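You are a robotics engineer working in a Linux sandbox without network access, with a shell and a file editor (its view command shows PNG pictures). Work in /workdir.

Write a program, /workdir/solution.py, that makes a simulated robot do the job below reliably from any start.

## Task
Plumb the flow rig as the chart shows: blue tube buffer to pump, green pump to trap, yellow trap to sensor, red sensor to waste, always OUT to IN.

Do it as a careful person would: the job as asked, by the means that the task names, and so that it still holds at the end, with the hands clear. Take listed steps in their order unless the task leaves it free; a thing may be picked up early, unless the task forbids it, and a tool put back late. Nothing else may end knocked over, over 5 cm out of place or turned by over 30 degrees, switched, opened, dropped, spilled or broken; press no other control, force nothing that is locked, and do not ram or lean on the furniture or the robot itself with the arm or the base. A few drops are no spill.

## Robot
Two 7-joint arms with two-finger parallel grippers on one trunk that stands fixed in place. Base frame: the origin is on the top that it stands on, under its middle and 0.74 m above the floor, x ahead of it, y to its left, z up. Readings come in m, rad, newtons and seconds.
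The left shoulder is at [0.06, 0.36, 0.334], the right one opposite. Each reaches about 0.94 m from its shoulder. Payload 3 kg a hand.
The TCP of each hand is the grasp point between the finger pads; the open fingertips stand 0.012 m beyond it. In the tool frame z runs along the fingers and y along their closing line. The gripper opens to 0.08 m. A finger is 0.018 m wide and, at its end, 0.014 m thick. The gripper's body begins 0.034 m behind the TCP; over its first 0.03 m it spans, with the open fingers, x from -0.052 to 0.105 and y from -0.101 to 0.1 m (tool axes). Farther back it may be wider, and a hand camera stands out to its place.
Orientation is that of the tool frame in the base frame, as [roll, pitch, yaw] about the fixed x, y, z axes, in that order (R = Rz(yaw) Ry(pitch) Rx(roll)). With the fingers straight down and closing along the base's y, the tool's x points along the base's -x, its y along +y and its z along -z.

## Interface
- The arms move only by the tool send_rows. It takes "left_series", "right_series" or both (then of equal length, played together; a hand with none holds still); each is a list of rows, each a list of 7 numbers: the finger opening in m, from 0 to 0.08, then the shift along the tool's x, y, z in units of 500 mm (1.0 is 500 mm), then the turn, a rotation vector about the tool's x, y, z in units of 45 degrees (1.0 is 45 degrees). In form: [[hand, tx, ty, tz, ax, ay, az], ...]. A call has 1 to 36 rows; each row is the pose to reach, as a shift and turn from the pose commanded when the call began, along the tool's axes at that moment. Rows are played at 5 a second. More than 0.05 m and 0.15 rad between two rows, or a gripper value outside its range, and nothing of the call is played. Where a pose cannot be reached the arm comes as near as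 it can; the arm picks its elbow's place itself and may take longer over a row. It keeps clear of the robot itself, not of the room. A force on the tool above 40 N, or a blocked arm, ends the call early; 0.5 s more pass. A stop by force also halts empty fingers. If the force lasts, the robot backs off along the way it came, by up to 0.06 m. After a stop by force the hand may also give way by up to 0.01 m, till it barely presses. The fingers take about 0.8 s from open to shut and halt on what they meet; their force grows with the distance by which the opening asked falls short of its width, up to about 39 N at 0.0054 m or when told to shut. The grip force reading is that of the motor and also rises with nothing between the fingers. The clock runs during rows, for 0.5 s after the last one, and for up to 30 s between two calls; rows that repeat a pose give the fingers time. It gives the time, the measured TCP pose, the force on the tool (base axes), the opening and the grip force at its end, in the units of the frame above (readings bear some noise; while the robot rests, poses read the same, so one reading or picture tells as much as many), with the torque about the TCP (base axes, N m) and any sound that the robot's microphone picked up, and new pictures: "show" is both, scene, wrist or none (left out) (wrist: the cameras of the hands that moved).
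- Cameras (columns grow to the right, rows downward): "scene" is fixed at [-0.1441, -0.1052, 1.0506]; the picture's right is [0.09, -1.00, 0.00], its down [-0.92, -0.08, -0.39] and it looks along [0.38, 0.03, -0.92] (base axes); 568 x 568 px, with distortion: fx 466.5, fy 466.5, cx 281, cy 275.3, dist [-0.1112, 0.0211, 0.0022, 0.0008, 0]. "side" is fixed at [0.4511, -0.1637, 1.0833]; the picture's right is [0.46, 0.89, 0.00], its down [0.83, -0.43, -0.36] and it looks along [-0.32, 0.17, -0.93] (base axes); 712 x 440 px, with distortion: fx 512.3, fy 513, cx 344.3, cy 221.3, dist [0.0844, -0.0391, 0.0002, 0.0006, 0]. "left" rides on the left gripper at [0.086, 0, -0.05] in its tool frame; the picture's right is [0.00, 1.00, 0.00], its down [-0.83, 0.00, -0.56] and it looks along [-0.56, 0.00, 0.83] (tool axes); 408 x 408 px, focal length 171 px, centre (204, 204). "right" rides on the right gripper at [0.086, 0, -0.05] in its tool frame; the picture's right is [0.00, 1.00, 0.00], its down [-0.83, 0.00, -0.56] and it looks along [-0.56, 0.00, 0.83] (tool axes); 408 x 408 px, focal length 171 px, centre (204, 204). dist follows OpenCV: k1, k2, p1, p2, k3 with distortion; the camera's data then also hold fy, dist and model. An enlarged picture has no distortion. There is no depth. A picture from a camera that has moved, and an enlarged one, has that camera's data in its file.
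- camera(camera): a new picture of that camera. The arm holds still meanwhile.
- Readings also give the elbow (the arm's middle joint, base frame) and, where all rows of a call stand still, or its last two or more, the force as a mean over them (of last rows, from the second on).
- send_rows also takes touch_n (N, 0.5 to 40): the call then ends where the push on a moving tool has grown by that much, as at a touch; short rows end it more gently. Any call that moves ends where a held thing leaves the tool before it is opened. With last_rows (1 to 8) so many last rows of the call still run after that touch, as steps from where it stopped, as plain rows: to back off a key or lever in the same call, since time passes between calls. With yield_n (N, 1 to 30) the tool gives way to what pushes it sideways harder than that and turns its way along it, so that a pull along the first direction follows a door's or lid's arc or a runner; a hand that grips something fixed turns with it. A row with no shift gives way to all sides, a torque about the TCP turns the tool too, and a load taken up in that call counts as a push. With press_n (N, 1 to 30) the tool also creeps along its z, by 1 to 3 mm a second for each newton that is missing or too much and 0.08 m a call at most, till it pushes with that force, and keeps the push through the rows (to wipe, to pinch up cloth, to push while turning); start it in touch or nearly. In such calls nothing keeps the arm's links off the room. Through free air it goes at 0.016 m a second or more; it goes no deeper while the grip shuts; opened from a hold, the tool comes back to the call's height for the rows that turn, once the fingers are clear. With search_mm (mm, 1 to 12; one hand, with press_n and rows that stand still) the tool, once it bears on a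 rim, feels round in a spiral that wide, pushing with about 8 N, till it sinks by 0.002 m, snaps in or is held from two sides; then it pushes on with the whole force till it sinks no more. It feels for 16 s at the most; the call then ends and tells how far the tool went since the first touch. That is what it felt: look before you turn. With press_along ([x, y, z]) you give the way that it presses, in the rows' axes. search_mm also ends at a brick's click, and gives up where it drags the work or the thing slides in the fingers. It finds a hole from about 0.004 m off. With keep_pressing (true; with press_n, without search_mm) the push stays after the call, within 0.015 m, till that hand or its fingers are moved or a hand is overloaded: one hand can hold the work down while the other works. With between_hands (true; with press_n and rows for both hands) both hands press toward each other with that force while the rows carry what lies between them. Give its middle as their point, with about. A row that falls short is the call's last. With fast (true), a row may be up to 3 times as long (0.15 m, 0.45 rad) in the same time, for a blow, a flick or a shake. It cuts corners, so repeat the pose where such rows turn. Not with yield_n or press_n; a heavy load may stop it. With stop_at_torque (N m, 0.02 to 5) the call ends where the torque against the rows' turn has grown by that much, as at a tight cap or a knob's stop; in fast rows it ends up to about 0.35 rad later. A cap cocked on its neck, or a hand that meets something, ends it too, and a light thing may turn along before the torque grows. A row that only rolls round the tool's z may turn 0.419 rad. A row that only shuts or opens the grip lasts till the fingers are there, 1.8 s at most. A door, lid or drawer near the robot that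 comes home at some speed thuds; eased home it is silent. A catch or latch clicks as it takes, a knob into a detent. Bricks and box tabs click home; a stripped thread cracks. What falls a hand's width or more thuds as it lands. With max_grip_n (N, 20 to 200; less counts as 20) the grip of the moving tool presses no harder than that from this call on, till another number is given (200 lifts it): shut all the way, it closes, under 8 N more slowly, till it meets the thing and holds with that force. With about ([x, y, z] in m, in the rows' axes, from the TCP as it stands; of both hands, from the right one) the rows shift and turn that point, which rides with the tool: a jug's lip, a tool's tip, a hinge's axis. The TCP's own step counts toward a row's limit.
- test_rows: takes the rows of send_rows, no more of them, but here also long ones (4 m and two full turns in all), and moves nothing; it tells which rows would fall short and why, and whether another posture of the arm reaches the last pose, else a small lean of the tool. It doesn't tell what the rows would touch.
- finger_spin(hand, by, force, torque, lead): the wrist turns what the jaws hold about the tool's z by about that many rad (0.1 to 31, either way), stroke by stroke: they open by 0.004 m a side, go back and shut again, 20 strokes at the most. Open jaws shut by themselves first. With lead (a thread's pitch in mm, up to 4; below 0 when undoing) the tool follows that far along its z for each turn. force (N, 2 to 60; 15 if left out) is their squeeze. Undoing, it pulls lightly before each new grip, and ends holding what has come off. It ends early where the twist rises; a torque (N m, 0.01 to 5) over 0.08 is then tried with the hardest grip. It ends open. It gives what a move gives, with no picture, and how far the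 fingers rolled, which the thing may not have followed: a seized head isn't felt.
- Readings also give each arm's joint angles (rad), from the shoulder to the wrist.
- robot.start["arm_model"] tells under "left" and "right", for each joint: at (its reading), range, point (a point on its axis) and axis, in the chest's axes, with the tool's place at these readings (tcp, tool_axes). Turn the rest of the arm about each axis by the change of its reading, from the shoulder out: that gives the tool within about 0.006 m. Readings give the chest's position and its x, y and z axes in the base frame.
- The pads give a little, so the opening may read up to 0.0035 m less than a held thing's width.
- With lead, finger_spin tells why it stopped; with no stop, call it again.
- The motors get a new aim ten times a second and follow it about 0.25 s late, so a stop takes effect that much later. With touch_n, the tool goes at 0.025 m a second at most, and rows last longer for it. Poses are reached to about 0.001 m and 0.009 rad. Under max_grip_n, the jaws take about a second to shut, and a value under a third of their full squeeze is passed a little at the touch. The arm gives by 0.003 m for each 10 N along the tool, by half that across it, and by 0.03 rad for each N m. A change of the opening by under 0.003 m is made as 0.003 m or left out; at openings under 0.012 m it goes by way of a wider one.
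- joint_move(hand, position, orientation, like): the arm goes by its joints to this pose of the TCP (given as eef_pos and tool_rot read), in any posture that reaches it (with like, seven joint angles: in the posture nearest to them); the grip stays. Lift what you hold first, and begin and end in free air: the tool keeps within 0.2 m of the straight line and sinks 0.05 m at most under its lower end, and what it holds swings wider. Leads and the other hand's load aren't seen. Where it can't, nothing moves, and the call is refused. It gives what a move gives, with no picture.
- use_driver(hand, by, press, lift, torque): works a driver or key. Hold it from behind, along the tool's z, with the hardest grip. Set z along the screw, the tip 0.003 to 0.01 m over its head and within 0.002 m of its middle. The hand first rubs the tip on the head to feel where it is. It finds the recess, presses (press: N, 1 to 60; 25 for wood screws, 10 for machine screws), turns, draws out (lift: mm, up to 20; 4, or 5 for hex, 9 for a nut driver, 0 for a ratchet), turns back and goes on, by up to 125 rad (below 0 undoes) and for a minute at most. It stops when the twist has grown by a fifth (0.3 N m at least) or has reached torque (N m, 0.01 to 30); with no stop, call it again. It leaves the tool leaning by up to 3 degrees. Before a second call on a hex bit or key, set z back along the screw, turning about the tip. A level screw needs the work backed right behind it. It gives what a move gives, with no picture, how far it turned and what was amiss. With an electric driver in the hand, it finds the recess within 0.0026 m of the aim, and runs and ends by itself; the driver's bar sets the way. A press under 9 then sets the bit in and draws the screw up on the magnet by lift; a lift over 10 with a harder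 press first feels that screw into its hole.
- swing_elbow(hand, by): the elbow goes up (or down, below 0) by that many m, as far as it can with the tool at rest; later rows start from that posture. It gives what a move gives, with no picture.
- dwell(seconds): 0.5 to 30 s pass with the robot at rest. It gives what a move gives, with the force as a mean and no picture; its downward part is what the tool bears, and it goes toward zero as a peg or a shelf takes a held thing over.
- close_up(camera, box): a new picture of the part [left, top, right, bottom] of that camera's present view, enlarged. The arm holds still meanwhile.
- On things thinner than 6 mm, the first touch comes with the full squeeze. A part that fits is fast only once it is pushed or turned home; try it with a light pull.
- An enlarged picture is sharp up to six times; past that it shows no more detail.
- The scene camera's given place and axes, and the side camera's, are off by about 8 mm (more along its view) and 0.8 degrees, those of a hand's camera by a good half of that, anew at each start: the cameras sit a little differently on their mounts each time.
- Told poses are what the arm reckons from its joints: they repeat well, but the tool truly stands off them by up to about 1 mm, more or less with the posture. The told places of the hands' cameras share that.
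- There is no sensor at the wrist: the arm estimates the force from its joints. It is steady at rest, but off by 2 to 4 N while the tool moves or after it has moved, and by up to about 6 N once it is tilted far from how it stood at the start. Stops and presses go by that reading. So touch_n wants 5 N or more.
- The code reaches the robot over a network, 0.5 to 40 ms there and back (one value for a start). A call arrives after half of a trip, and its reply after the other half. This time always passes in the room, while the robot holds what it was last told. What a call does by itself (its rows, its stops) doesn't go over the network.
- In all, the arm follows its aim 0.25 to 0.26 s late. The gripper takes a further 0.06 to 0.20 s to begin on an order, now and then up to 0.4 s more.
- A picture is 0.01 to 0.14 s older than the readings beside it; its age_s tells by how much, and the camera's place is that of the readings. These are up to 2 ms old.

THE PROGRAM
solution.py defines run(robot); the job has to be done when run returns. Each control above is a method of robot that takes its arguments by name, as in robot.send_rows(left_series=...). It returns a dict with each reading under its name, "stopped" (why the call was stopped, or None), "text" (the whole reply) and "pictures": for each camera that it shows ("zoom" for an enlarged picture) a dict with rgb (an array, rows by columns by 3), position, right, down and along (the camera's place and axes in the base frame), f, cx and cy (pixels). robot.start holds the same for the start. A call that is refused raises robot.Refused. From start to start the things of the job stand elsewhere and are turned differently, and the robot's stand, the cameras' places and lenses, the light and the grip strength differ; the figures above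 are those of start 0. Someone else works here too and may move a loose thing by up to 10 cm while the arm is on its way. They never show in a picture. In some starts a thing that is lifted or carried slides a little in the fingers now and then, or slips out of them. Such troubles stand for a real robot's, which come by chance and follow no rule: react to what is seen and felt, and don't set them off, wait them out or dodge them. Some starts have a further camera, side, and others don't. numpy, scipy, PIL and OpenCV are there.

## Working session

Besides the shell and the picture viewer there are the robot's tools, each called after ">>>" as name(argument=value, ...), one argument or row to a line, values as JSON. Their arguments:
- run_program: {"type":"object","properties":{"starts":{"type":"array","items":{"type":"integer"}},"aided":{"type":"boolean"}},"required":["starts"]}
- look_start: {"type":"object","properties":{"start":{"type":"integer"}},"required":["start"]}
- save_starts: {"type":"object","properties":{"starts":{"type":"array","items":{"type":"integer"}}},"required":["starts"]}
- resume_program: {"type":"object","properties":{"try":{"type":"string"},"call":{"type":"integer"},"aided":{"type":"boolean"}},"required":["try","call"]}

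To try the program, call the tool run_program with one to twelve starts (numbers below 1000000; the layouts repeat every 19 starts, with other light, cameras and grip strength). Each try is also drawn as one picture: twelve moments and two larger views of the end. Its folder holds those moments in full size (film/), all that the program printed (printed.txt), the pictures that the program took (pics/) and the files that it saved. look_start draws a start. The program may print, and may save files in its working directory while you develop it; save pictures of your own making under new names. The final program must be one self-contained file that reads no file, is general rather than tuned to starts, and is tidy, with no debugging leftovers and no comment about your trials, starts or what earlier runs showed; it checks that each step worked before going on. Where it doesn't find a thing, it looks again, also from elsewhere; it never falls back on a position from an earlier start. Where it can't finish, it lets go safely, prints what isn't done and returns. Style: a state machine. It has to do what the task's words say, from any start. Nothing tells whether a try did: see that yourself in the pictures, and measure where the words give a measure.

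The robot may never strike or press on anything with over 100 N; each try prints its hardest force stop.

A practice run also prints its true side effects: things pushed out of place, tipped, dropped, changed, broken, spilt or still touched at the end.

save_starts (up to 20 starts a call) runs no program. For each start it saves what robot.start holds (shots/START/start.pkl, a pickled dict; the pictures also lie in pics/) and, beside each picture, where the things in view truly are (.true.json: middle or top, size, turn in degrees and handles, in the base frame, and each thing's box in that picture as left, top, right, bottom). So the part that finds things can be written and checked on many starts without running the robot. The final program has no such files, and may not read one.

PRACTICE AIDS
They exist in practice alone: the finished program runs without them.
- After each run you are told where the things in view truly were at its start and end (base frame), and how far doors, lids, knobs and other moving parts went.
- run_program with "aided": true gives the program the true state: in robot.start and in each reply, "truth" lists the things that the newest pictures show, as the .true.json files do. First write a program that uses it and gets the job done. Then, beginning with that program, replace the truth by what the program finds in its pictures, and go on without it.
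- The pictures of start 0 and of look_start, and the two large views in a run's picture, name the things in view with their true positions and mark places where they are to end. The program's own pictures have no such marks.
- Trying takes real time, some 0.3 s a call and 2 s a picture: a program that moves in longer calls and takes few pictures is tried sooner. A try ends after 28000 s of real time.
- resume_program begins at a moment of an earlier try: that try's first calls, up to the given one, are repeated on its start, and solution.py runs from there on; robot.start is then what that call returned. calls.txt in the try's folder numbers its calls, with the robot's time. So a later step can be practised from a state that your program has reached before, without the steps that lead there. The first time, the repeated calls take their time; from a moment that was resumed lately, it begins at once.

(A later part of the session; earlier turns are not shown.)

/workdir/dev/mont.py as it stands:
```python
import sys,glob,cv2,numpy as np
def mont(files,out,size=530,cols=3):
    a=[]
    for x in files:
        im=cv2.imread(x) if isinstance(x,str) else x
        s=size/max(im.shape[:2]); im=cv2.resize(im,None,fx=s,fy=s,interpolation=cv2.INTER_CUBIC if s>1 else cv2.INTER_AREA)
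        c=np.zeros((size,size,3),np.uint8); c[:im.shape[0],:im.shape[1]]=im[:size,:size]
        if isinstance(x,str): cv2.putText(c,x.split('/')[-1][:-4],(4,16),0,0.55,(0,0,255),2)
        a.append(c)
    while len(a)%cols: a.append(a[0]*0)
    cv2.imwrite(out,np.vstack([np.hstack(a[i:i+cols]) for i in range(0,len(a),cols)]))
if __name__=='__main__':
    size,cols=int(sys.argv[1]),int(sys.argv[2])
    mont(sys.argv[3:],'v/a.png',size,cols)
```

```bash
cd /workdir && cat dev/sum.py dev/vw.py dev/wrap.py dev/build.sh; python3 dev/sum.py 037_start5 | head -150
```

```text
import sys,re
import numpy as np
run=sys.argv[1]; a=int(sys.argv[2]) if len(sys.argv)>2 else 0; b=int(sys.argv[3]) if len(sys.argv)>3 else 1e9
n=0; st=''; line=''; out=[]; view=0; first=True
def nums(s): return [float(x) for x in re.findall(r'-?\d+\.?\d*',s)]
for l in open(f'runs/{run}/dev.txt'):
    m=re.match(r'\s+#(\d+)',l)
    if m: n=int(m[1])
    if not a<=n<=b: continue
    if l[0]!=' ':
        w=l.split(); st=w[0] if w else st
        if st in('SURVEY','FOLLOW_TUBE'): line+=f"\n#{n} {w[1][0]}:{w[4][:4]}{w[5][0]} {w[6][0]}{' FOLLOW'*(st!='SURVEY')}"; first=True
        elif st in('INSPECT','UNPLUG','RESEAT','RECOVER','FINISH'): line+=f' [{st}]'
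        elif st in('STOW','FETCH'): line+=' '+st
        elif st=='PRESS': line+=' P'
        elif st=='LAY_OUT': line+=' L'
    elif m and ' view ' in l:
        view=int(l.split()[-1])
        if st in('SURVEY','FOLLOW_TUBE') and first: line+=f' v{view}'; first=False
        if st=='AIM': line+=f' aim{view}'
    elif l.startswith('  conn'): v=nums(l); line+=f" c({v[0]*1000:.0f},{v[1]*1000:.0f},{v[2]*1000:.0f} h{v[3]:.0f} p{v[4]:.0f} q{v[5]*100:.0f})"
    elif l.startswith('  grip'): v=nums(l); line+=f" G(y{v[3]:.0f} t{v[4]:.0f} s{v[6]*1000:.0f} ${v[8]:.1f}{' plug' if 'plug' in l else ''}{' side%.0f,%.0f'%tuple(v[9:11]) if any(v[9:11]) else ''})"
    elif l.startswith('  end'): v=nums(l); line+=f"->{v[0]*1000:.0f},{v[1]*1000:.0f}"
    elif l.startswith('  SETBACK'): line+=' !'+re.sub(r'stopped in row \d+ \(\w+ hand\): ','',l[10:].strip())[:32]
    elif l.startswith('      held'): line+=' None' if 'held None' in l else ''
    elif l.startswith('      fit') and st=='HOVER': v=nums(l); line+='' if v[-1]>0.6 and np.hypot(*v[:2])<3 else f' moved{v[:2]}q{v[-1]}'
    elif m:
        if st=='TAKE' and 'touch_n' in l and 'stopped' in l: line+=' touch'
        if st=='TAKE' and 'touch_n' in prev and ' w' not in line[line.rfind(' G('):]: line+=f" w{float(re.search(r' w (\S+)',l)[1])*1000:.1f}"
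        if st=='LAY_OUT' and 'touch_n' in l: v=nums(l.split(' p ')[1]); line=line[:line.rfind(' L')+2]+''.join(re.findall(r' <[^>]*>',line[line.rfind(' L'):]))+f"({v[0]*1000:.0f},{v[1]*1000:.0f},{v[2]*1000:.0f} y{v[3]:.0f} t{v[4]:.0f})"
        h=re.search(r'heard: ([^|]*)',l)
        if h: line+=f" <{h[1].strip()}@{n}>"
    if m: prev=l
print(line)
import sys,pickle,cv2,numpy as np
sys.path.insert(0,'dev')
from mont import mont
L=pickle.load(open(f'runs/{sys.argv[1]}/log.pkl','rb'))['views']
size,cols=int(sys.argv[2]),int(sys.argv[3])
sel=[]
for a in sys.argv[4:]:
    if a.isdigit(): sel.append(int(a))
    elif ':' in a and a[0].isdigit(): sel+=list(range(*[int(x) for x in a.split(':')]))
    else:
        st,*r=a.split(':'); r=[int(x) for x in r]
        sel+=[i for i,v in enumerate(L) if v['state']==st][slice(*r) if r else slice(None)]
ims=[]
for i in sel:
    v=L[i]; im=cv2.imdecode(v['png'],1)[::-1,::-1].copy()
    cv2.putText(im,f"{i} #{v['n']} {v['state']} {v['cam'][0]} p{v['port']}",(4,20),0,0.7,(0,0,255),2); ims.append(im)
mont(ims,'v/a.png',size,cols)


# ======================= development logging (not part of the final program) =======================
import pickle as _pk, time as _tm, traceback as _tb
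np.set_printoptions(precision=4, suppress=True, linewidth=200)
_LOG = {'views': [], 'events': []}
_F = open('dev.txt', 'w')
def _say(*a):
    print(*a, file=_F, flush=True)
_PL = [None]; _LIMIT = 2000
class _Spy:
    def __init__(s, r): s._r = r; s.start = r.start; s.Refused = r.Refused; s.truth = None; s.n = 0
    def __getattr__(s, k):
        f = getattr(s._r, k)
        def g(**kw):
            r = f(**kw); s.n += 1
            if r.get('time_s', 0) > _LIMIT: raise RuntimeError('dev time limit')
            s.t = r.get('time_s', 0)
            if r.get('truth'): s.truth = r['truth']
            if k in ('camera', 'close_up'):
                s.pic = list(r['pictures'].values())[0]
            elif k == 'test_rows':
                if 'fall short' in r['text']: _say('      test no:', r['text'][28:130])
            else:
                h = kw.get('hand') or ('left' if 'left_series' in kw else 'right')
                ex = [l for l in r['text'].split('\n') if not l.startswith(("left_", "right_", "chest", "time_s", "head")) and "joints allow" not in l]
                R = Rotation.from_euler('xyz', r[h + '_tool_rot']).as_matrix() @ np.diag([-1., 1, -1])
                e = Rotation.from_matrix(R).as_euler('ZYX', degrees=True) * [1, -1, 1]
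                _say(f"    #{s.n} {r['time_s']} {k[:4]} {h[0]} {[a for a in kw if a.endswith('_n')] or ''} p", np.array(r[h + '_eef_pos']), np.round(e, 1), 'F', r[h + '_contact_force'], 'w', r[h + '_width'], 'q', np.round(r[h + '_joint angles'], 1), 'ey', r[h + '_elbow'][1], ' | '.join(ex)[:330])
            return r
        return g
_look = Arm.look
def _look2(self, points=None):
    v = _look(self, points); pl = _PL[0]
    ok, jpg = cv2.imencode('.png', np.ascontiguousarray(self.robot.pic['rgb'][..., ::-1]))
    g = pl.grip
    _LOG['views'].append(dict({k: x for k, x in self.robot.pic.items() if k != 'rgb'}, png=jpg, n=self.robot.n, cam=self.name, state=pl._state, pos=self.pose.position, axes=self.pose.axes, mount=self.mount, white=self.white, rig=None if self.rig is None else self.rig.pose, truth=self.robot.truth, colour=pl.effort and pl.effort.port.colour, port=pl.effort and PORTS.index(pl.effort.port), held=g and (g.held.position.copy(), g.held.axes), plugged=[PORTS.index(p) for p in pl.plugged], target=pl.target))
    _say(f'    #{self.robot.n} view {len(_LOG["views"]) - 1}')
    return v
Arm.look = _look2
_fit = fit_connector
def fit_connector(views, colour, guess, spread, rounds=2):
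    c = _fit(views, colour, guess, spread, rounds)
    if len(views) == 1: _say('      fit', colour, np.round((c.centre - guess.centre) * 1000, 1), round(heading_of(c.axis) - heading_of(guess.axis), 1), round(c.quality, 2))
    return c
_mh = measure_held
def measure_held(view, colour, expected):
    p = _mh(view, colour, expected)
    ts = [t for t in _PL[0].robot.truth or [] if t['name'] == colour + ' connector']
    t = min(ts, key=lambda t: np.linalg.norm(np.array(t['centre']) - expected.position)) if ts else None
    _say('      held', None if p is None else (np.round((p.position - expected.position) * 1000, 1), round(pitch_of(p.axes[:, 0]))), 'true', t and (np.round((np.array(t['centre']) - expected.position) * 1000, 1), t['tilt'] - 90))
    return p
def _wrap_state(name):
    f = getattr(Plumber, name)
    def g(self):
        self._state = name; t = _tm.process_time()
        _say(name.upper(), self.effort and self.effort.port, self.arm and self.arm.name)
        n0 = self.robot.n
        try: r = f(self)
        except (Setback, self.robot.Refused) as e: _say('  SETBACK', e); raise
        finally: _LOG['events'].append((name, self.effort and PORTS.index(self.effort.port), n0))
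        if name == 'find_the_rig':
            for a in self.arms: _say('  rig', a.rig and a.rig.pose, a.mount)
        if name == 'seek': _say('  target', self.target)
        if name == 'lay_out': _say('  end', self.target)
        if name == 'survey':
            for c in self.connectors: _say('  conn', c.centre, round(heading_of(c.axis)), round(pitch_of(c.axis)), round(c.quality, 2))
            for t_ in self.robot.truth or []:
                if t_['name'] == self.effort.port.colour + ' connector': _say('  true', t_['centre'], wrap(t_['yaw'] + 90), t_['tilt'] - 90)
        if name == 'choose_grip' and r.__name__ == 'hover':
            q = self.grip; e = Rotation.from_matrix(q.pose.axes @ np.diag([-1., 1, -1])).as_euler('ZYX', degrees=True) * [1, -1, 1]
            _say('  grip', q.pose.position, np.round(e), 'spot', round(q.spot, 3), 'open', round(q.opening, 3), 'cost', round(q.cost, 2), 'plug' if q.fit_to_plug else '', 'side', np.round(q.sidestep[:2] * 1000))
        if _tm.process_time() - t > 2: _say('  cpu', round(_tm.process_time() - t, 1))
        return r
    g.__name__ = name
    setattr(Plumber, name, g)
for _n in 'clear_the_way find_the_rig choose_port seek survey unplug choose_grip hover take stow fetch lay_out carry aim press inspect reseat recover finish'.split():
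    if hasattr(Plumber, _n): _wrap_state(_n)
def run(robot):
    pl = _PL[0] = Plumber(_Spy(robot))
    try:
        pl.run()
    except Exception:
        _say(_tb.format_exc()); print(_tb.format_exc()[-500:] if 'dev time' not in _tb.format_exc() else 'DEV LIMIT')
    ev = _LOG['events']
    print(' '.join(f"{k}:" + ''.join({'seek': 's', 'survey': 'v', 'unplug': 'U', 'take': 't', 'lay_out': 'L', 'stow': 'S', 'fetch': 'F', 'press': 'P', 'recover': '!', 'inspect': 'I', 'reseat': 'R'}.get(n, '') for n, p, _ in ev if p == k) for k in range(8)))
    _pk.dump(_LOG, open('log.pkl', 'wb'))
cd /workdir
cat src/a_model.py src/b_see.py src/c_plan.py src/d_move.py src/e_job.py > dev/clean.py
if [ "$1" = final ]; then cp dev/clean.py solution.py; else cat dev/clean.py dev/wrap.py > solution.py; fi
python3 -m py_compile solution.py && wc -l solution.py

#40 y:TRAPO r v11 c(180,173,6 h17 p0 q92) c(195,126,6 h17 p0 q91) G(y17 t-0 s-7 $2.3) w11.5 STOW
#74 r:WASTI l v16 c(244,190,6 h26 p0 q93) c(266,144,6 h27 p0 q92)
#90 r:WASTI r v20 c(243,190,6 h25 p0 q93) c(266,144,6 h28 p0 q91) G(y15 t22 s-7 $2.9 plug) w11.7 L(200,30,20 y0 t12)->205,30
#119 r:WASTI l v25 c(205,31,6 h-8 p0 q93) c(192,94,6 h36 p0 q93) G(y36 t13 s-7 $0.0) w11.7 STOW
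#157 b:BUFFO r v30 c(213,-109,6 h-4 p0 q93) c(216,-59,6 h-4 p0 q93) G(y-4 t26 s-7 $0.2 plug) w11.5 aim34 P <snap@179>
#188 b:PUMPI r v36 c(196,75,6 h-48 p0 q91) G(y-38 t13 s-7 $0.6 plug) w11.8 aim40 P <snap@212>
#225 g:TRAPI l v42 c(145,-123,6 h22 p0 q94) c(164,-169,6 h22 p0 q94) G(y22 t-0 s-7 $1.7) w11.8 L(198,-30,14 y-0 t-0)->205,-30
#257 g:TRAPI r v47 c(205,-30,6 h1 p0 q93) c(172,-154,37 h-39 p-19 q81) G(y1 t13 s-7 $0.0 plug) w11.7 aim51 P <snap@281>
#287 g:PUMPO r v53 c(175,-66,6 h-67 p0 q92) G(y-57 t13 s-7 $0.9 plug) w11.8 aim57 P <snap@311>
#324 y:TRAPO r v59 c(375,-528,7 h-83 p-3 q92) c(413,-509,9 h-92 p-12 q91) G(y-92 t13 s-7 $0.0 plug) w11.8 FETCH aim63 P <snap@353>
#366 y:SENSI l v65 c(203,-134,6 h-62 p0 q92) G(y-32 t7 s-7 $0.8 plug) w11.5 aim69 P <snap@390>
#400 r:WASTI l v71 c(410,506,10 h90 p-22 q94) c(533,433,6 h24 p0 q90) G(y24 t-0 s-7 $2.2) w11.8 FETCH L(212,-195,14 y-0 t0)->220,-195
#431 r:WASTI l v75 c(200,-130,9 h36 p-13 q92) c(223,-192,9 h-5 p-12 q92) G(y36 t7 s-11 $0.3 plug) w11.5 aim79 P <snap@456>
#462 r:SENSO l v81 c(265,-249,11 h-4 p-27 q83) G(y0 t-15 s-91 $6.9) w3.2 L(186,-233,28 y0 t-15) !the tube is caught [RECOVER] [UNPLUG] <pop@494> L(213,-164,16 y-0 t24)->220,-165
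#506 r:WASTI l v85 c(236,-155,6 h2 p0 q94) c(165,-77,8 h66 p7 q93) G(y56 t-15 s-7 $2.9) w11.8 L(198,-209,18 y-0 t-12)->205,-210
#531 r:WASTI l v89 c(223,-177,6 h15 p0 q94) c(216,-205,8 h-16 p-6 q91) G(y15 t13 s5 $3.3) touch w32.1
#552 r:WASTI l v94 c(224,-177,6 h15 p0 q92) c(218,-204,8 h-16 p-5 q91) G(y25 t22 s5 $6.7) w11.8 L(225,-181,29 y-0 t22)->220,-180
#583 r:WASTI l v99 c(220,-175,6 h-2 p0 q75) c(213,-187,6 h-33 p0 q69) G(y-3 t-15 s-16 $4.9) w3.2
#604 r:WASTI l v104 c(228,-179,7 h1 p-3 q75) c(219,-186,8 h138 p7 q70) G(y3 t-15 s-53 $6.6) w4.0 L(177,-210,18 y0 t-15)->230,-210
#632 r:WASTI l v109 c(228,-218,6 h-11 p0 q74) c(222,-231,7 h-40 p4 q73) G(y-10 t-15 s-40 $7.3) w3.3 L(179,-135,18 y-0 t-15)->220,-135
#660 r:WASTI l v114 c(220,-125,6 h16 p0 q92) c(218,-151,6 h-27 p0 q88) G(y26 t18 s5 $5.9) w11.8 L(226,-210,19 y-0 t8)->220,-210
#688 r:WASTI l v119 c(224,-211,6 h-5 p0 q93) c(203,-241,7 h-63 p-3 q90) G(y5 t26 s-7 $3.1 plug) w11.5 aim123 P <snap@712>
#718 r:SENSO l v125 c(245,-250,18 h126 p42 q70)
#734 r:SENSO r v129
#746 r:SENSO r v133 [UNPLUG] <pop@764> L(212,-165,16 y0 t24)->220,-165
#776 r:WASTI l v136 c(219,-165,6 h-2 p0 q94) c(202,-195,7 h-60 p-4 q91) G(y8 t26 s-7 $1.8 plug) w11.5 aim140 None L(216,-180,33 y0 t16)->220,-180
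#805 r:WASTI l v141 c(236,-177,6 h-3 p0 q92) c(220,-201,7 h-55 p-4 q86) G(y17 t26 s-7 $3.5 plug side8,2) w11.7 aim145 None L(214,-136,29 y-1 t26)->220,-135
#841 r:WASTI l v147 c(226,-136,6 h-5 p0 q94) c(205,-160,6 h-61 p0 q90) G(y15 t26 s-7 $0.9 plug) w11.5 aim151 None L(227,-209,33 y-0 t16)->230,-210
#875 r:WASTI l v153 c(241,-211,6 h-4 p0 q93) c(219,-234,7 h-59 p-3 q85) G(y6 t26 s-7 $2.4 plug) w11.5 aim157 None L(212,-150,29 y-0 t25)->220,-150
#910 r:WASTI l v159 c(234,-148,6 h-5 p0 q94) c(216,-176,6 h-59 p0 q91) G(y15 t26 s-7 $0.7 plug) w11.5 aim163 P <snap@934>
#943 r:SENSO l v165 c(244,-257,15 h-58 p-40 q74) G(y13 t-28 s-116 $6.6) w3.0 L(138,-120,17 y30 t-28)->207,-143
#971 r:SENSO l v170 c(246,-117,6 h-13 p0 q93) G(y17 t18 s-7 $2.8 plug side2,-6) w11.7 aim174 P <snap@995> [INSPECT] [RESEAT] [INSPECT] [FINISH]
```

```bash
cd /workdir && python3 dev/vw.py 037_start5 400 4 70 71 74 75 76 77 79 80 81 84 85 88
```

```text
(no output)
```

View /workdir/v/a.png

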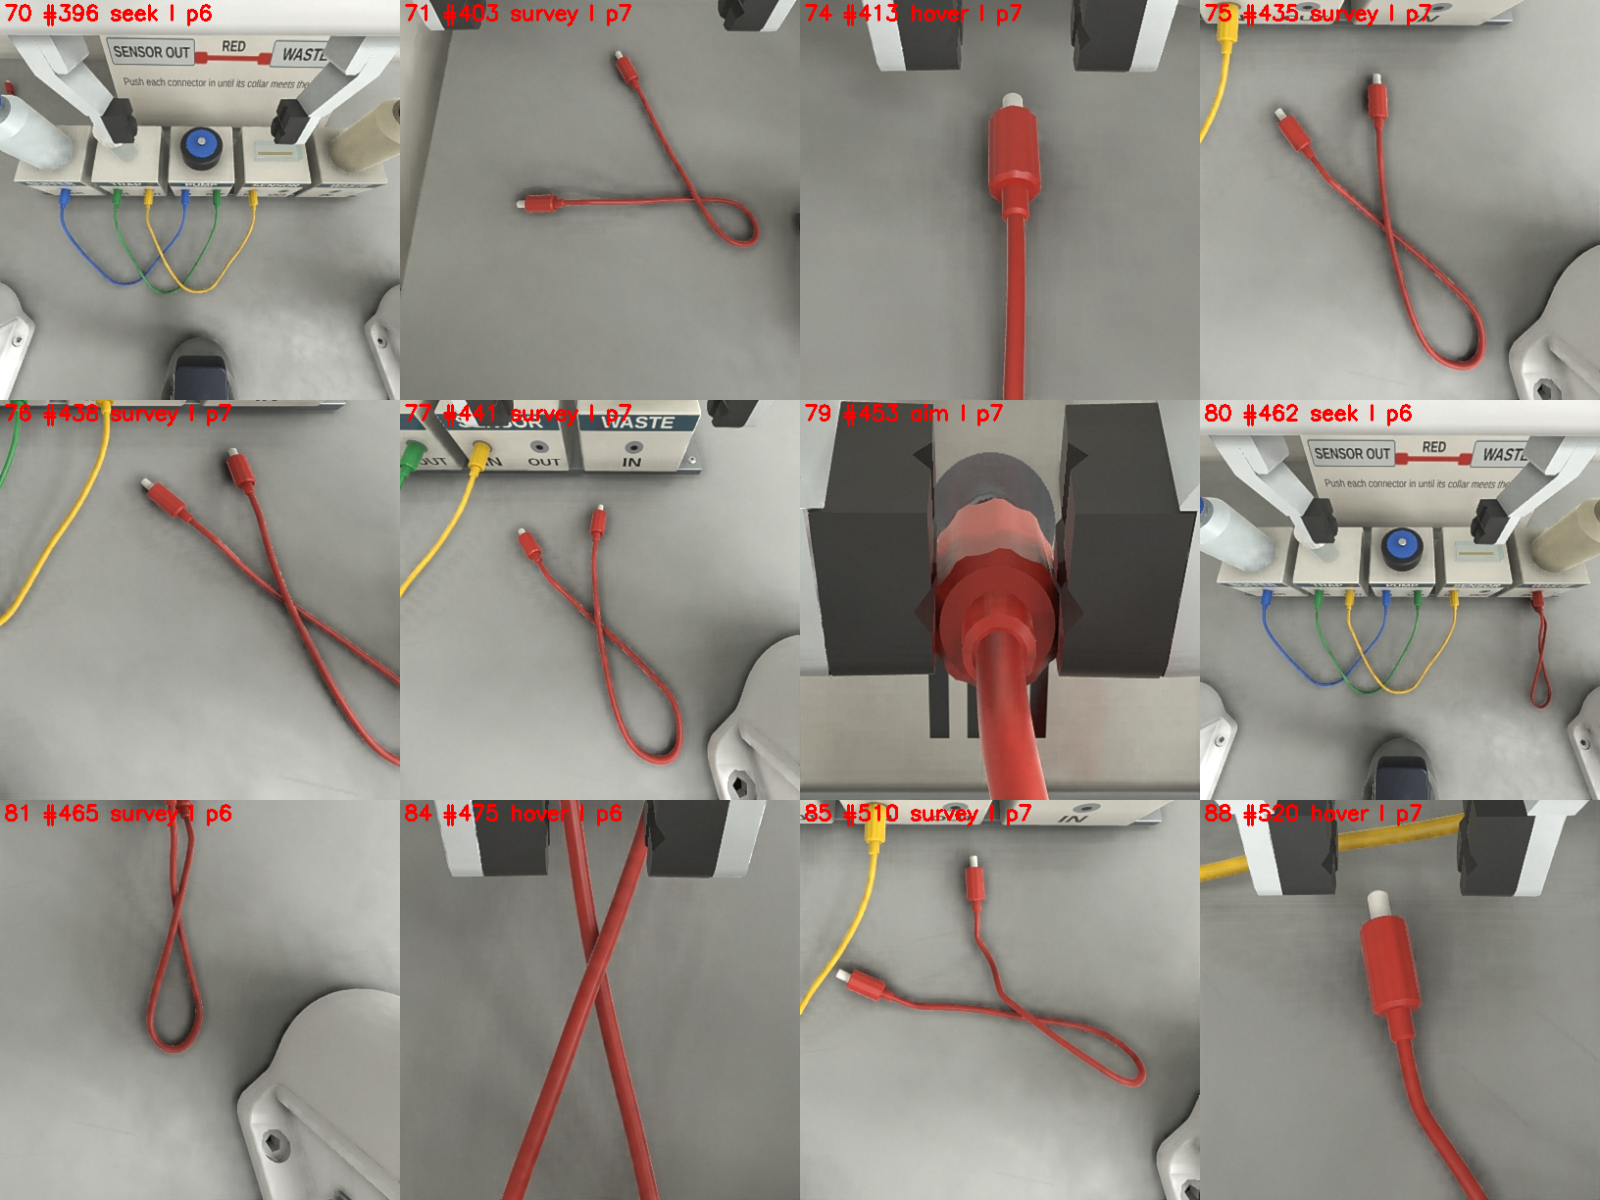

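```bash
cd /workdir && for r in 035_start0 035_start1 036_start3 036_start6 036_start16 037_start2 037_start14 037_start9 037_start10 037_start11; do [ -d runs/$r ] && echo "== $r" && python3 dev/sum.py $r | grep -E ' r:'; done; ls runs | tail -20
```

```text
== 035_start0
#76 r:WASTI l v16 c(247,64,6 h15 p0 q94) c(254,18,6 h16 p0 q94) G(y16 t26 s-11 $0.2 plug) w11.6 STOW
#361 r:WASTI l v61 c(432,512,10 h96 p-22 q93) c(329,498,6 h118 p0 q92) G(y96 t-0 s-7 $0.1 plug) w11.8 FETCH aim65 P <snap@392>
#398 r:SENSO l v67 c(246,-144,6 h17 p0 q93) G(y-3 t30 s-7 $0.8 plug) w11.6 aim71 P <snap@422> [INSPECT] [RESEAT] [INSPECT] [FINISH]
== 035_start1
#76 r:WASTI l v16 c(205,-1,6 h-33 p0 q91) c(232,41,6 h-34 p0 q90) G(y-33 t13 s-7 $0.0) w11.5 STOW
#370 r:WASTI l v62 c(373,524,6 h94 p0 q95) c(433,509,9 h94 p-16 q95) G(y94 t7 s-7 $0.1 plug) w11.5 FETCH aim66 P <snap@401>
#407 r:SENSO l v68 c(256,-140,6 h12 p0 q94) G(y2 t30 s-16 $2.8) w11.3 L(190,-134,23 y0 t20)->205,-135
#438 r:SENSO l v73 c(220,-121,6 h29 p0 q92) G(y29 t7 s-7 $0.5 plug) w11.5 aim77 P <snap@462> [INSPECT] [FINISH]
== 036_start3
#75 r:WASTI l v16 c(229,160,6 h16 p0 q95) c(217,208,6 h16 p0 q95) G(y36 t30 s-16 $1.8) w10.6 STOW <thud, thud@98> !stopped (left hand): the held th [RECOVER]
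#375 r:WASTI l v57 c(350,521,11 h136 p-29 q90) G(y106 t-0 s-7 $1.0 plug) w11.8 FETCH aim61 P <snap@406>
#412 r:SENSO l v63 c(226,-142,6 h42 p0 q90) G(y12 t13 s-7 $1.9 plug side-1,6) w11.5 aim67 L(188,-90,17 y0 t13)->204,-90
#440 r:SENSO l v68 c(212,-76,6 h37 p0 q91) G(y17 t22 s-7 $0.6 plug) w11.6 aim72 P <snap@465> [INSPECT] [RESEAT] [INSPECT] [FINISH]
== 036_start6
#75 r:WASTI l v16 c(223,38,6 h67 p0 q94) c(182,56,6 h62 p0 q92) G(y52 t13 s-7 $1.5 plug) w11.8 STOW
#565 r:WASTI l v90 c(428,509,10 h87 p-19 q94) c(490,519,8 h88 p5 q94) G(y88 t30 s-7 $0.8 plug) w11.8 FETCH !it found no way there; nothing m [RECOVER]
#589 r:WASTI l v94 c(415,498,9 h90 p-17 q93) G(y90 t7 s-7 $0.0 plug) w11.3 FETCH aim98 P <snap@620>
#626 r:SENSO l v100 c(250,-170,10 h2 p-19 q89) G(y2 t13 s-16 $2.7) w11.5 L(188,-135,20 y-0 t22)->204,-135
#650 r:SENSO l v104
#663 r:SENSO l v108 c(215,-1,12 h54 p-36 q89) G(y38 t-15 s-79 $6.2) w3.1 L(152,-149,16 y-30 t-15)->205,-161
#691 r:SENSO l v113 c(252,-157,10 h-8 p-24 q90) G(y-8 t18 s-16 $4.5) w11.4 L(211,-135,22 y0 t32)->229,-135
#722 r:SENSO l v118 c(232,-133,10 h5 p-22 q90) G(y5 t7 s-11 $0.4 plug) w11.4 aim122 L(174,-134,22 y-0 t17)->189,-135
#756 r:SENSO l v124 c(201,-127,10 h19 p-23 q93) G(y19 t7 s-7 $0.2 plug) w11.5 aim128 P <snap@780> [INSPECT] [FINISH]
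== 036_start16
#117 r:WASTI l v16 c(250,175,6 h-5 p0 q94) c(244,126,6 h-7 p0 q94) G(y23 t30 s-11 $1.2) w11.5 STOW
#399 r:WASTI l v62 c(430,517,10 h100 p-19 q93) c(329,472,6 h133 p0 q90) G(y100 t7 s-7 $0.0 plug) w11.5 FETCH aim66 P <snap@430>
#436 r:SENSO l v68 c(252,-85,6 h29 p0 q88) G(y28 t13 s-46 $4.3) w2.2 L(160,-134,17 y0 t13)->205,-135
#466 r:SENSO l v73 c(210,-102,6 h34 p0 q92) G(y34 t13 s-7 $0.0 plug) w11.5 aim77 P <snap@490> [INSPECT] [FINISH]
== 037_start2
#74 r:WASTI l v16 c(214,67,7 h19 p-4 q94) c(231,13,6 h20 p0 q94) G(y20 t18 s-1 $0.3) w11.8 STOW
#379 r:WASTI l v67 c(374,526,7 h82 p-4 q95) c(416,503,10 h94 p-24 q93) G(y94 t-0 s-7 $0.1 plug) w11.8 FETCH aim71 P <snap@410>
#416 r:SENSO l v73 c(256,-120,6 h17 p0 q93) G(y-3 t30 s-16 $3.3) w11.3 L(189,-135,23 y-0 t20)->205,-135
#447 r:SENSO l v78 c(218,-123,6 h27 p0 q93) G(y7 t13 s-7 $0.5 plug) w11.6 aim82 P <snap@471> [INSPECT] [FINISH]
== 037_start14
#74 r:WASTI l v16 c(220,239,6 h26 p0 q95) c(237,148,7 h7 p3 q95) G(y7 t7 s-11 $2.0) w11.7 STOW
#409 r:WASTI l v73 c(381,519,6 h87 p0 q95) c(414,510,10 h100 p-18 q94) G(y100 t7 s-7 $0.0 plug) w11.7 FETCH aim77 P <snap@440>
#446 r:SENSO l v79 c(254,-134,6 h13 p0 q94) G(y3 t30 s-16 $2.8) w11.4 L(191,-135,23 y0 t20)->205,-135
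#477 r:SENSO l v84 c(226,-119,7 h35 p3 q91) G(y5 t13 s-7 $0.8 plug) w11.7 aim88 P aim89 None L(195,-165,28 y1 t10)->205,-165
#511 r:SENSO l v90 c(219,-130,7 h42 p4 q91) G(y12 t22 s-7 $0.8 plug) w11.7 aim94 P <snap@536> [INSPECT] [RESEAT] [RESEAT] [RESEAT] [INSPECT] [FINISH]
== 037_start9
#74 r:WASTI l v16 c(172,41,6 h-38 p0 q91) c(202,80,6 h-38 p0 q91) G(y-38 t13 s-7 $0.1) w11.8 STOW !it found no way there; nothing m [RECOVER]
#103 r:WASTI l v21 c(234,-99,6 h25 p0 q94) c(252,-203,8 h5 p-9 q92) G(y25 t22 s-11 $1.2 plug) w11.8 STOW
#381 r:WASTI l v67 c(472,509,8 h76 p-8 q95) c(406,508,10 h76 p-23 q93) G(y76 t13 s-11 $0.2 plug) w11.8 FETCH aim71 P <snap@412>
#418 r:SENSO l v73 c(204,-128,10 h19 p-23 q94) G(y9 t-0 s-7 $0.3 plug) w12.1 aim77 P <snap@442> [INSPECT] [RESEAT] [INSPECT] [FINISH]
== 037_start10
#74 r:WASTI l v16 c(174,73,6 h-36 p0 q76) c(166,61,7 h-16 p3 q75) G(y-17 t-15 s-39 $4.3) w2.7 L(181,14,18 y0 t-15)->220,15
#99 r:WASTI l v21 c(214,70,6 h1 p0 q94) c(220,16,6 h0 p0 q94) G(y0 t13 s-7 $0.0) w11.7 STOW
#386 r:WASTI l v67 c(417,509,9 h93 p-12 q90) c(405,530,6 h68 p0 q90) G(y93 t7 s-16 $2.6) w11.3 FETCH L(202,-166,18 y-0 t19)->220,-165
#417 r:WASTI l v71 c(203,-109,6 h23 p0 q94) c(221,-166,9 h17 p-12 q92) G(y17 t13 s-7 $0.0 plug) w11.7 aim75 P <snap@442>
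#448 r:SENSO l v77 c(212,-102,6 h35 p0 q90) G(y35 t13 s-7 $0.0 plug) w11.7 aim81 P <snap@472> [INSPECT] [FINISH]
== 037_start11
#74 r:WASTI l v16
#86 r:WASTI l v20
#98 r:WASTI l v24
#381 r:WASTI l v73
#393 r:WASTI l v77
#405 r:WASTI l v81
#421 r:WASTI l v85
#430 r:WASTI l v88
#439 r:WASTI l v91
#452 r:WASTI r v94 c(448,-384,6 h109 p0 q94) c(374,-434,6 h122 p0 q91) G(y89 t13 s-16 $6.3) w11.6 FETCH L(214,-45,22 y0 t13)->230,-45
#492 r:WASTI l v99 c(225,-17,8 h22 p5 q85) c(238,-39,10 h29 p-23 q85) G(y44 t-0 s-69 $5.7) w2.5 L(161,-165,14 y-14 t-0)->221,-171
#520 r:WASTI l v104 c(227,-188,9 h-30 p-16 q89) G(y0 t7 s-7 $0.8 plug) w11.7 aim108 P <snap@544>
#550 r:SENSO l v110 c(216,-35,6 h43 p0 q89) G(y42 t-0 s-59 $4.7) w2.6 L(146,-136,14 y0 t-0)->205,-135
#578 r:SENSO l v115 c(213,-122,8 h18 p-6 q92) G(y18 t18 s-11 $0.2 plug) w11.4 aim119 P <snap@602> [INSPECT] [FINISH]
031_start49
031_start52
031_start53
032_start0
033_start0
034_start0
035_start0
035_start1
036_start14
036_start16
036_start2
036_start3
036_start5
036_start6
037_start10
037_start11
037_start14
037_start2
037_start5
037_start9
```

```bash
cd /workdir && cat src/b_see.py
```

```text
# ---------------------------------------------------------------------------------------------
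# Seeing
# ---------------------------------------------------------------------------------------------

class View:
    """A picture of a hand's camera, with that camera's place corrected for its mount."""

    def __init__(self, picture, tool, mount, white):
        self.rgb = np.asarray(picture["rgb"], np.float32) / (255.0 * np.float32(white))
        self.grey = self.rgb.mean(axis=2)
        self.hsv = cv2.cvtColor(cv2.GaussianBlur(self.rgb, (0, 0), 0.7) + 0.01, cv2.COLOR_RGB2HSV)
        self.paints = {colour: self.paint(*spec) for colour, spec in PAINTS.items()}
        self.hidden = np.zeros_like(self.grey)
        self.focal = picture["f"]
        self.middle = np.array([picture["cx"], picture["cy"]]) - 0.5
        self.tool = tool
        self.told_origin = np.array(picture["position"])
        self.told_axes = np.array([picture["right"], picture["down"], picture["along"]])
        self.remount(mount)

    def remount(self, mount):
        """mount: the camera's shift and turn (rad) from its told place, in the tool's axes."""
        self.origin = self.told_origin + self.tool @ mount[:3]
        self.axes = self.told_axes @ Rotation.from_rotvec(self.tool @ mount[3:]).as_matrix().T

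    def paint(self, hue, tolerance, none, full):
        near = np.clip((tolerance - np.abs(wrap(self.hsv[..., 0] - hue))) / 5.0 + 0.5, 0, 1)
        return near * np.clip((self.hsv[..., 1] - none) / (full - none), 0, 1)

    def hide(self, corners):
        """Disregard what lies behind or within the convex body with these corners."""
        pixels = np.clip(self.project(corners), -1e4, 1e4).astype(np.int32)
        cv2.fillConvexPoly(self.hidden, cv2.convexHull(pixels), 1.0)
        for paint in self.paints.values():
            paint[self.hidden > 0] = 0.0

    def covered(self, colour):
        """Where something else may hide a thing of this colour."""
        others = [paint for name, paint in self.paints.items() if name != colour]
        return np.max(others + [self.hidden], axis=0)

    def project(self, points):
        local = (points - self.origin) @ self.axes.T
        return self.middle + self.focal * local[..., :2] / np.maximum(local[..., 2:], 1e-3)

    def rays(self, pixels):
        flat = (pixels - self.middle) / self.focal
        return np.concatenate([flat, np.ones_like(flat[..., :1])], axis=-1) @ self.axes

    def pixel_size(self, points):
        return (points - self.origin) @ self.axes[2] / self.focal

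    def shows(self, point, margin=0):
        pixel = self.project(point)
        return bool(np.all(pixel > margin) and np.all(pixel < len(self.grey) - 1 - margin))

    def sample(self, image, points, outside=0.0):
        """The image's values where a two-dimensional array of points appears."""
        where = np.clip(self.project(points), -1e4, 1e4).astype(np.float32)
        return cv2.remap(image, where, None, cv2.INTER_LINEAR, borderValue=outside)


def white_of(picture):
    """The colour cast of a camera, from a picture that shows mostly grey and white things."""
    rgb = cv2.blur(np.asarray(picture["rgb"], np.float32), (5, 5)).reshape(-1, 3)
    rgb = rgb[(rgb.min(axis=1) > 30) & (rgb.max(axis=1) < 245)]
    return np.median(rgb / rgb.mean(axis=1, keepdims=True), axis=0) if len(rgb) else np.ones(3)


def find_rig(view):
    """The rig's rough place, by the light and dark pattern of its front; None if it isn't seen."""
    grey = cv2.GaussianBlur(view.grey, (0, 0), 1.0)
    middles = np.array([Rig.module_y(module) for module in MODULES])
    across = (middles[:, None] + MODULE_WIDTH * np.array([-0.42, 0.0, 0.42])).ravel()
    ends = (middles[0] + MODULE_WIDTH / 2 + 0.012) * np.array([1, -1])
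    groups = [(1.0, grid([0.0], across, [0.058])), (1.0, grid([0.007], across, [MODULE_HEIGHT])),
              (1.0, grid([0.0], middles, [0.02, 0.035])), (0.4, grid([0.0], across, [BAND_HEIGHT])),
              (0.3, grid([0.0], middles[1:] + MODULE_PITCH / 2, [0.04, 0.06, 0.08])),
              (0.5, grid([0.0], [Rig.port_y(port) for port in PORTS], [PORT_HEIGHT])),
              (0.6, grid([0.0], ends, [0.04, 0.06, 0.08])), (0.6, grid([-0.01], middles, [0.0]))]
    points = np.concatenate([group.reshape(-1, 3) for _, group in groups])
    light = np.concatenate([np.full(group.size // 3, value) for value, group in groups])
    light = unit(light - light.mean())
    places = grid(np.arange(0.18, 0.42, 0.003), np.arange(-0.18, 0.18, 0.004), [0.0])
    places = places.reshape(-1, 1, 3)
    best, found = 0.6, None
    for yaw in np.arange(-20.0, 20.1, 1.0):
        seen = view.sample(grey, places + points @ attitude(yaw).T, float(grey.mean()))
        seen -= seen.mean(axis=1, keepdims=True)
        score = seen @ light / (np.linalg.norm(seen, axis=1) + 0.02)
        if score.max() > best:
            best, found = score.max(), Rig(*places[score.argmax(), 0], yaw)
    return found


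def match_ports(view, rig, slack):
    """The pixels of the empty ports that the view shows within slack of their expected places."""
    step, half = 0.0004, 27
    radius = step * np.linalg.norm(grid(*[np.arange(-half, half + 1)] * 2), axis=-1)
    model = np.select([radius < PORT_HOLE, radius < PORT_RING], [0.2, 0.6], 1.0)
    model = cv2.GaussianBlur(model.astype(np.float32), (0, 0), 1.2)
    reach = int(slack / step)
    span = step * np.arange(-half - reach, half + reach + 1)
    patch = grid([0.0], span, span)[0] @ rig.axes.T
    scores = {port: cv2.matchTemplate(view.sample(view.grey, rig.mouth(port) + patch), model,
                                      cv2.TM_CCOEFF_NORMED)
              for port in PORTS if view.shows(rig.mouth(port))}
    matches = {}
    for port, score in scores.items():
        i, j = np.unravel_index(score.argmax(), score.shape)
        if score[i, j] < 0.85 or min(i, j) < 1 or max(i, j) >= 2 * reach:
            continue
        fine = [0.5 * (a - c) / min(a - 2 * b + c, -1e-9)
                for a, b, c in (score[i - 1:i + 2, j], score[i, j - 1:j + 2])]
        shift = step * (np.array([i, j]) + fine - reach)
        matches[port] = view.project(rig.mouth(port) + rig.axes[:, 1:] @ shift)
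    return matches


def calibrate(views, rig):
    """The camera's mount and the rig's place that best explain the ports in all the views.

    Returns None if too few ports are seen or if they don't agree."""
    state = np.r_[np.zeros(6), rig.pose]
    spread = np.array([0.005] * 3 + [0.008] * 3 + [0.05, 0.05, 0.0001, 10.0])
    expected = state.copy()

    def errors(guess):
        placed, parts = Rig(*guess[6:]), [0.2 * (guess - expected) / spread]
        for view, found in zip(views, matches):
            view.remount(guess[:6])
            for port, pixel in found.items():
                mouth = placed.mouth(port)
                parts.append((view.project(mouth) - pixel) * view.pixel_size(mouth) * 1000)
        return np.concatenate(parts)

    for slack in (0.024, 0.008, 0.003):
        matches = [match_ports(view, Rig(*state[6:]), slack) for view in views]
        if sum(len(found) >= 2 for found in matches) < 3:
            return None
        state = least_squares(errors, state, loss="soft_l1", f_scale=0.3, x_scale=spread).x
        miss = np.abs(errors(state)[len(state):])
    return (state[:6], Rig(*state[6:])) if np.median(miss) < 0.5 else None


def outline_distance(view, connector, pixels):
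    """How far the pixels lie outside the outline of the connector's coloured parts."""
    distances = []
    for part in (COLLAR, RELIEF, (RELIEF[0] - 0.008, RELIEF[0], TUBE_RADIUS)):
        rims = view.project(connector.rims(*part))
        hull = rims[cv2.convexHull(rims.astype(np.float32), returnPoints=False)[:, 0]]
        edges = np.roll(hull, -1, axis=0) - hull + 1e-9
        normals = unit(edges[:, ::-1] * [1, -1])
        distances.append((pixels @ normals.T - (hull * normals).sum(axis=1)).max(axis=1))
    return np.min(distances, axis=0)


def fit_connector(views, colour, guess, spread, rounds=2):
    """Move a guessed connector till its outline covers its colour in all the views.

    spread: how far it may be off along its axis, sideways, upward, in heading and in pitch."""
    frame = attitude(heading_of(guess.axis), pitch_of(guess.axis))
    spread, state = np.array([*spread, 0.0002]), np.zeros(6)  # the last one swells the outline
    views = [view for view in views if view.shows(guess.centre, 5)]

    def moved(change):
        change = change * spread
        return Connector(guess.centre + frame @ change[:3], frame @ attitude(*change[3:5])[:, 0])

    def cover(change, view, pixels):
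        outside = outline_distance(view, moved(change), pixels) * view.pixel_size(guess.centre)
        return 0.5 - 0.5 * np.tanh((outside - (change[5] - 0.5) * spread[5]) / 0.0006)

    def errors(change):
        return np.concatenate([change] + [0.3 * (cover(change, view, pixels) - seen) * weight
                                          for view, pixels, seen, weight in patches])

    if not views:
        return Connector(guess.centre, guess.axis, 0.0)
    for _ in range(rounds):
        patches, connector = [], moved(state)
        for view in views:
            size = view.pixel_size(guess.centre)
            pixels = view.project(connector.centre) + grid(
                *[np.arange(-0.026, 0.026, 0.0007) / size] * 2).reshape(-1, 2)
            keep = (outline_distance(view, connector, pixels) * size < 0.004) & np.all(
                (pixels > 0) & (pixels < len(view.grey) - 1), axis=1)
            where = pixels[None, keep].astype(np.float32)
            seen, other = (cv2.remap(image, where, None, cv2.INTER_LINEAR)[0]
                           for image in (view.paints[colour], view.covered(colour)))
            patches.append((view, pixels[keep], seen, 1.0 - other))
        state = least_squares(errors, state, max_nfev=12, ftol=1e-3, xtol=1e-3).x
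    connector, overlaps = moved(state), []
    for view, pixels, seen, weight in patches:
        model = cover(state, view, pixels)
        overlaps.append((np.minimum(model, seen) * weight).sum()
                        / max((np.maximum(model, seen) * weight).sum(), 1.0))
    connector.quality = float(np.mean(overlaps))
    return connector


def connector_stencil(heading, step):
    """Weights that favour a connector with that heading on a map of one colour."""
    span = step * np.arange(-int(0.028 / step), int(0.028 / step) + 1)
    along, side, _ = np.moveaxis(grid(span, span, [0.0])[:, :, 0] @ attitude(heading), -1, 0)
    side = np.abs(side)
    beside = (along > COLLAR[0] + 0.001) & (along < COLLAR[1] - 0.001)
    behind = (along > RELIEF[0] - 0.005) & (along < COLLAR[0] - 0.002)
    ahead = (along > COLLAR[1] + 0.002) & (along < COLLAR[1] + 0.007)
    parts = ((0.5, beside & (side < 0.003)), (0.4, beside & (side > 0.003) & (side < 0.0058)),
             (0.1, behind & (side < 0.002)), (-0.4, beside & (side > 0.0085) & (side < 0.011)),
             (-0.3, behind & (side > 0.0055) & (side < 0.009)), (-0.3, ahead & (side < 0.004)))
    return sum(weight * part / part.sum() for weight, part in parts).astype(np.float32)


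def spot_connectors(views, colour, rig, near, heights, least, reach=0.125):
    """Rough places of the connectors of one colour, the likeliest first.

    They are sought on a strip of the table about a place, before the rig or in a siding."""
    step = 0.0012
    xs = np.arange(-0.3, 0.0, step) + (rig.to_rig(near)[0] + 0.16) * in_siding(near)
    ys = rig.to_rig(near)[1] + np.arange(-reach, reach, step)
    headings = np.arange(0.0, 360.0, 15.0)
    stencils = [connector_stencil(heading, step) for heading in headings]
    others = [view.covered(colour) for view in views]
    best = np.zeros((len(xs), len(ys)), np.float32)
    best_height, best_heading = best.copy(), best.copy()
    for height in heights:
        points = rig.to_base(grid(xs, ys, [height])[:, :, 0])
        own = np.array([view.sample(view.paints[colour], points) for view in views])
        hidden = np.array([view.sample(other, points, 1.0) for view, other in zip(views, others)])
        solid = np.minimum((own + 0.8 * hidden).min(axis=0), own.max(axis=0) + 0.4 * hidden.min(0))
        if not solid.any():
            continue
        for heading, stencil in zip(headings, stencils):
            score = cv2.filter2D(solid, -1, stencil, borderType=cv2.BORDER_CONSTANT) - height
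            better = score > best
            best[better] = score[better]
            best_height[better], best_heading[better] = height, heading
    found = []
    while best.max() > least and len(found) < 5:
        i, j = np.unravel_index(best.argmax(), best.shape)
        found.append(Connector(rig.to_base([xs[i], ys[j], best_height[i, j]]),
                               attitude(rig.yaw + best_heading[i, j])[:, 0], float(best[i, j])))
        way = attitude(best_heading[i, j])[1::-1, 0] / step
        ends = [tuple(int(value) for value in [j, i] + along * way) for along in (-0.02, 0.006)]
        cv2.line(best, *ends, 0.0, int(0.018 / step))
    return found


def settled(connector):
    """The connector resting on the table, if it was measured to lie about that low."""
    axis = connector.axis if abs(pitch_of(connector.axis)) > 2.5 else connector.axis * [1, 1, 0]
    resting = Connector(connector.centre.copy(), unit(axis), connector.quality)
    resting.centre[2] -= resting.rims(*COLLAR)[:, 2].min()
    return resting if connector.centre[2] < resting.centre[2] + 0.0015 else connector


def measure_connectors(views, colour, rig, near):
    """The connectors of one colour near a place, measured in several views."""
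    heights = (0.0065, 0.011, 0.017, 0.024, 0.032, 0.040, PORT_HEIGHT)
    found = []
    for rough in spot_connectors(views, colour, rig, near, heights, 0.45):
        fits = [rough]
        for sign in (1, -1, -1):  # nose and tail are easily mistaken for each other
            guess = Connector(fits[-1].centre, sign * fits[-1].axis)
            fits.append(fit_connector(views, colour, guess, (0.005, 0.005, 0.005, 15, 15)))
        found.append(settled(max(fits[1:], key=lambda fit: fit.quality)))
    kept = []
    for fit in sorted(found, key=lambda fit: -fit.quality):
        sight = unit(fit.centre - views[0].origin)
        apart = [np.linalg.norm(np.cross(fit.centre - one.centre, sight)) for one in kept]
        if fit.quality > 0.65 and min(apart, default=1.0) > 0.011:
            kept.append(fit)
    return kept[:2]


def measure_held(view, colour, expected):
    """The pose of a connector between the fingers, seen from behind; None if it doesn't show.

    Slid and pitched versions of the expected pose are scored by the edges at its three rims."""
    smooth = cv2.GaussianBlur(view.rgb, (0, 0), 1.5)
    tint = cv2.cvtColor(np.float32([[[PAINTS[colour][0], 1, 1]]]), cv2.COLOR_HSV2RGB)[0, 0]
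    tint = unit(tint - tint.mean())
    rear, front, radius = COLLAR[0] + 0.001, COLLAR[1] - 0.0005, COLLAR[2] - 0.0002  # chamfered
    face, side = expected.place([rear, 0.0, 0.0]), expected.axes[:, 1]
    sight = unit(face - view.origin)
    slides = grid(np.linspace(-0.009, 0.009, 7), np.linspace(-0.0012, 0.0012, 7),
                  np.linspace(-0.01, 0.01, 51)).reshape(-1, 3)
    faces = face + slides @ np.array([sight, side, np.cross(sight, side)])
    best, found = 1.35, None
    for pitch in range(-40, 51, 2):
        axes = expected.axes @ attitude(0.0, pitch)
        outward = CIRCLE @ axes[:, 1:].T

        def edge(along, size):
            """The colours just inside a rim, and their step to those just outside."""
            middles = faces[:, None] + (along - rear) * axes[:, 0]
            inside, outside = (view.sample(smooth, middles + (size + offset) * outward)
                               for offset in (-0.0003, 0.0003))
            return inside, inside - outside

        inside, step = edge(rear, radius)
        score = np.tanh(np.linalg.norm(step, axis=2) / 0.06) * np.clip(inside @ tint / 0.08, 0, 1)
        step = edge(RELIEF[0] + 0.0007, RELIEF[2] - 0.0001)[1]
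        score += np.tanh(np.linalg.norm(step, axis=2) / 0.03)
        to_camera = unit(view.origin - face - (front - rear) * axes[:, 0] - radius * outward)
        in_sight = np.clip((to_camera * outward).sum(axis=1) / 0.08, 0, 1)
        score += 1.5 * in_sight * (np.tanh(edge(front, radius)[1] @ tint / 0.04) - 0.55)
        score = score.mean(axis=1) - 0.002 * abs(pitch) - 12.5 * np.abs(slides[:, 0])
        if score.max() > best:
            best, found = score.max(), Pose(faces[score.argmax()] - rear * axes[:, 0], axes)
    return found if found and stray_share(view, colour, found) < 0.08 else None


def stray_share(view, colour, pose):
    """How much of the thick coloured thing between the fingers lies outside a connector's pose."""
    size = view.pixel_size(pose.position)
    disc = cv2.getStructuringElement(cv2.MORPH_ELLIPSE, (int(0.0045 / size) * 2 + 1,) * 2)
    coloured = (view.paints[colour] > 0.4).astype(np.uint8)
    pixels = np.argwhere(cv2.morphologyEx(coloured, cv2.MORPH_OPEN, disc, borderValue=0))[::7, ::-1]
    pixels = pixels[np.abs(pixels[:, 0] - view.project(pose.position)[0]) * size < COLLAR[2]]
    outside = outline_distance(view, Connector(pose.position, pose.axes[:, 0]), pixels) * size
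    return np.count_nonzero(outside > 0.0012) / max(len(pixels), 1)


def nose_points(views, colour, rig, near):
    """Points (x, y, z, radius) on the white noses of the connectors of one colour near a place."""
    found = spot_connectors(views, colour, rig, near, (0.0065, 0.011), 0.6)
    points = [np.r_[point, NOSE[2]] for one in found for point in one.at([0.014, 0.018])]
    return np.reshape(points, (-1, 4))


def tube_points(views, colour, rig):
    """Points (x, y, z, radius) on the middle line of a tube, as the first view shows it."""
    ridges, gaps = [], []
    for view in views:
        depth = cv2.distanceTransform((view.paints[colour] > 0.5).astype(np.uint8), cv2.DIST_L2, 5)
        ridge = (depth > 1.5) & (depth > cv2.dilate(depth, np.ones((5, 5))) - 0.8)
        gap = cv2.distanceTransform((~ridge).astype(np.uint8), cv2.DIST_L2, 5)
        ridges.append((ridge, depth))
        gaps.append(np.where(view.covered(colour) > 0.5, np.minimum(gap, 2.5), gap))
    first, (ridge, depth) = views[0], ridges[0]
    rows, columns = np.nonzero(ridge)
    rays = first.rays(np.stack([columns, rows], axis=1).astype(float))
    down = rays[:, 2] < -0.2
    rays, widths = rays[down][:20000], depth[rows, columns][down][:20000]
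    if not len(rays):
        return np.zeros((0, 4))
    heights = np.arange(TUBE_RADIUS, 0.08, 0.001)
    points = first.origin + rays[:, None] * ((heights - first.origin[2]) / rays[:, 2:])[..., None]
    miss = sum(np.minimum(view.sample(gap, points, 3.5), 8.0)
               for view, gap in zip(views[1:], gaps[1:])) / max(len(views) - 1, 1)
    level = (miss + 25.0 * heights).argmin(axis=1)
    index = np.arange(len(level))
    points, miss = points[index, level], miss[index, level]
    radii = np.clip(widths * first.pixel_size(points), TUBE_RADIUS, COLLAR[2])
    off_the_rig = (rig.to_rig(points)[:, 0] < 0.0) | in_siding(points)
    cloud = np.c_[points, radii][(miss < 4.0) & off_the_rig]
    _, cell = np.unique(np.round(cloud[:, :2] / 0.002), axis=0, return_inverse=True)
    cell = cell.ravel()
    return np.array([np.median(cloud[cell == k], axis=0) for k in np.unique(cell)]).reshape(-1, 4)


def trace_tube(connector, cloud, length=0.19, step=0.007):
    """Follow a tube back from its connector, also across short stretches where it is hidden.

    Returns a list of (distance along the tube, point, way to the connector)."""
    cloud, flatten = cloud[cloud[:, 3] < 0.005, :3], np.array([1.0, 1.0, 0.4])  # heights are rough
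    points, distances = list(connector.at([COLLAR[0], RELIEF[0]])), [-COLLAR[0], -RELIEF[0]]
    while len(cloud) and distances[-1] < length:
        offsets = (cloud - points[-1]) * flatten
        spans = np.linalg.norm(offsets, axis=1) + 1e-9
        ahead = offsets @ unit((points[-1] - points[-2]) * flatten) / spans
        costs = np.where((spans > step) & (ahead > 0.2), spans * (4.0 - 3.0 * ahead), np.inf)
        if costs.min() > 0.08:
            break
        near = np.linalg.norm(offsets - offsets[costs.argmin()], axis=1) < 0.003
        points.append(np.median(cloud[near], axis=0))
        distances.append(distances[-1] + np.linalg.norm(points[-1] - points[-2]))
    return [(distance, point, unit(before - after)) for distance, before, point, after
            in zip(distances[2:], points[1:], points[2:], points[3:])]
```

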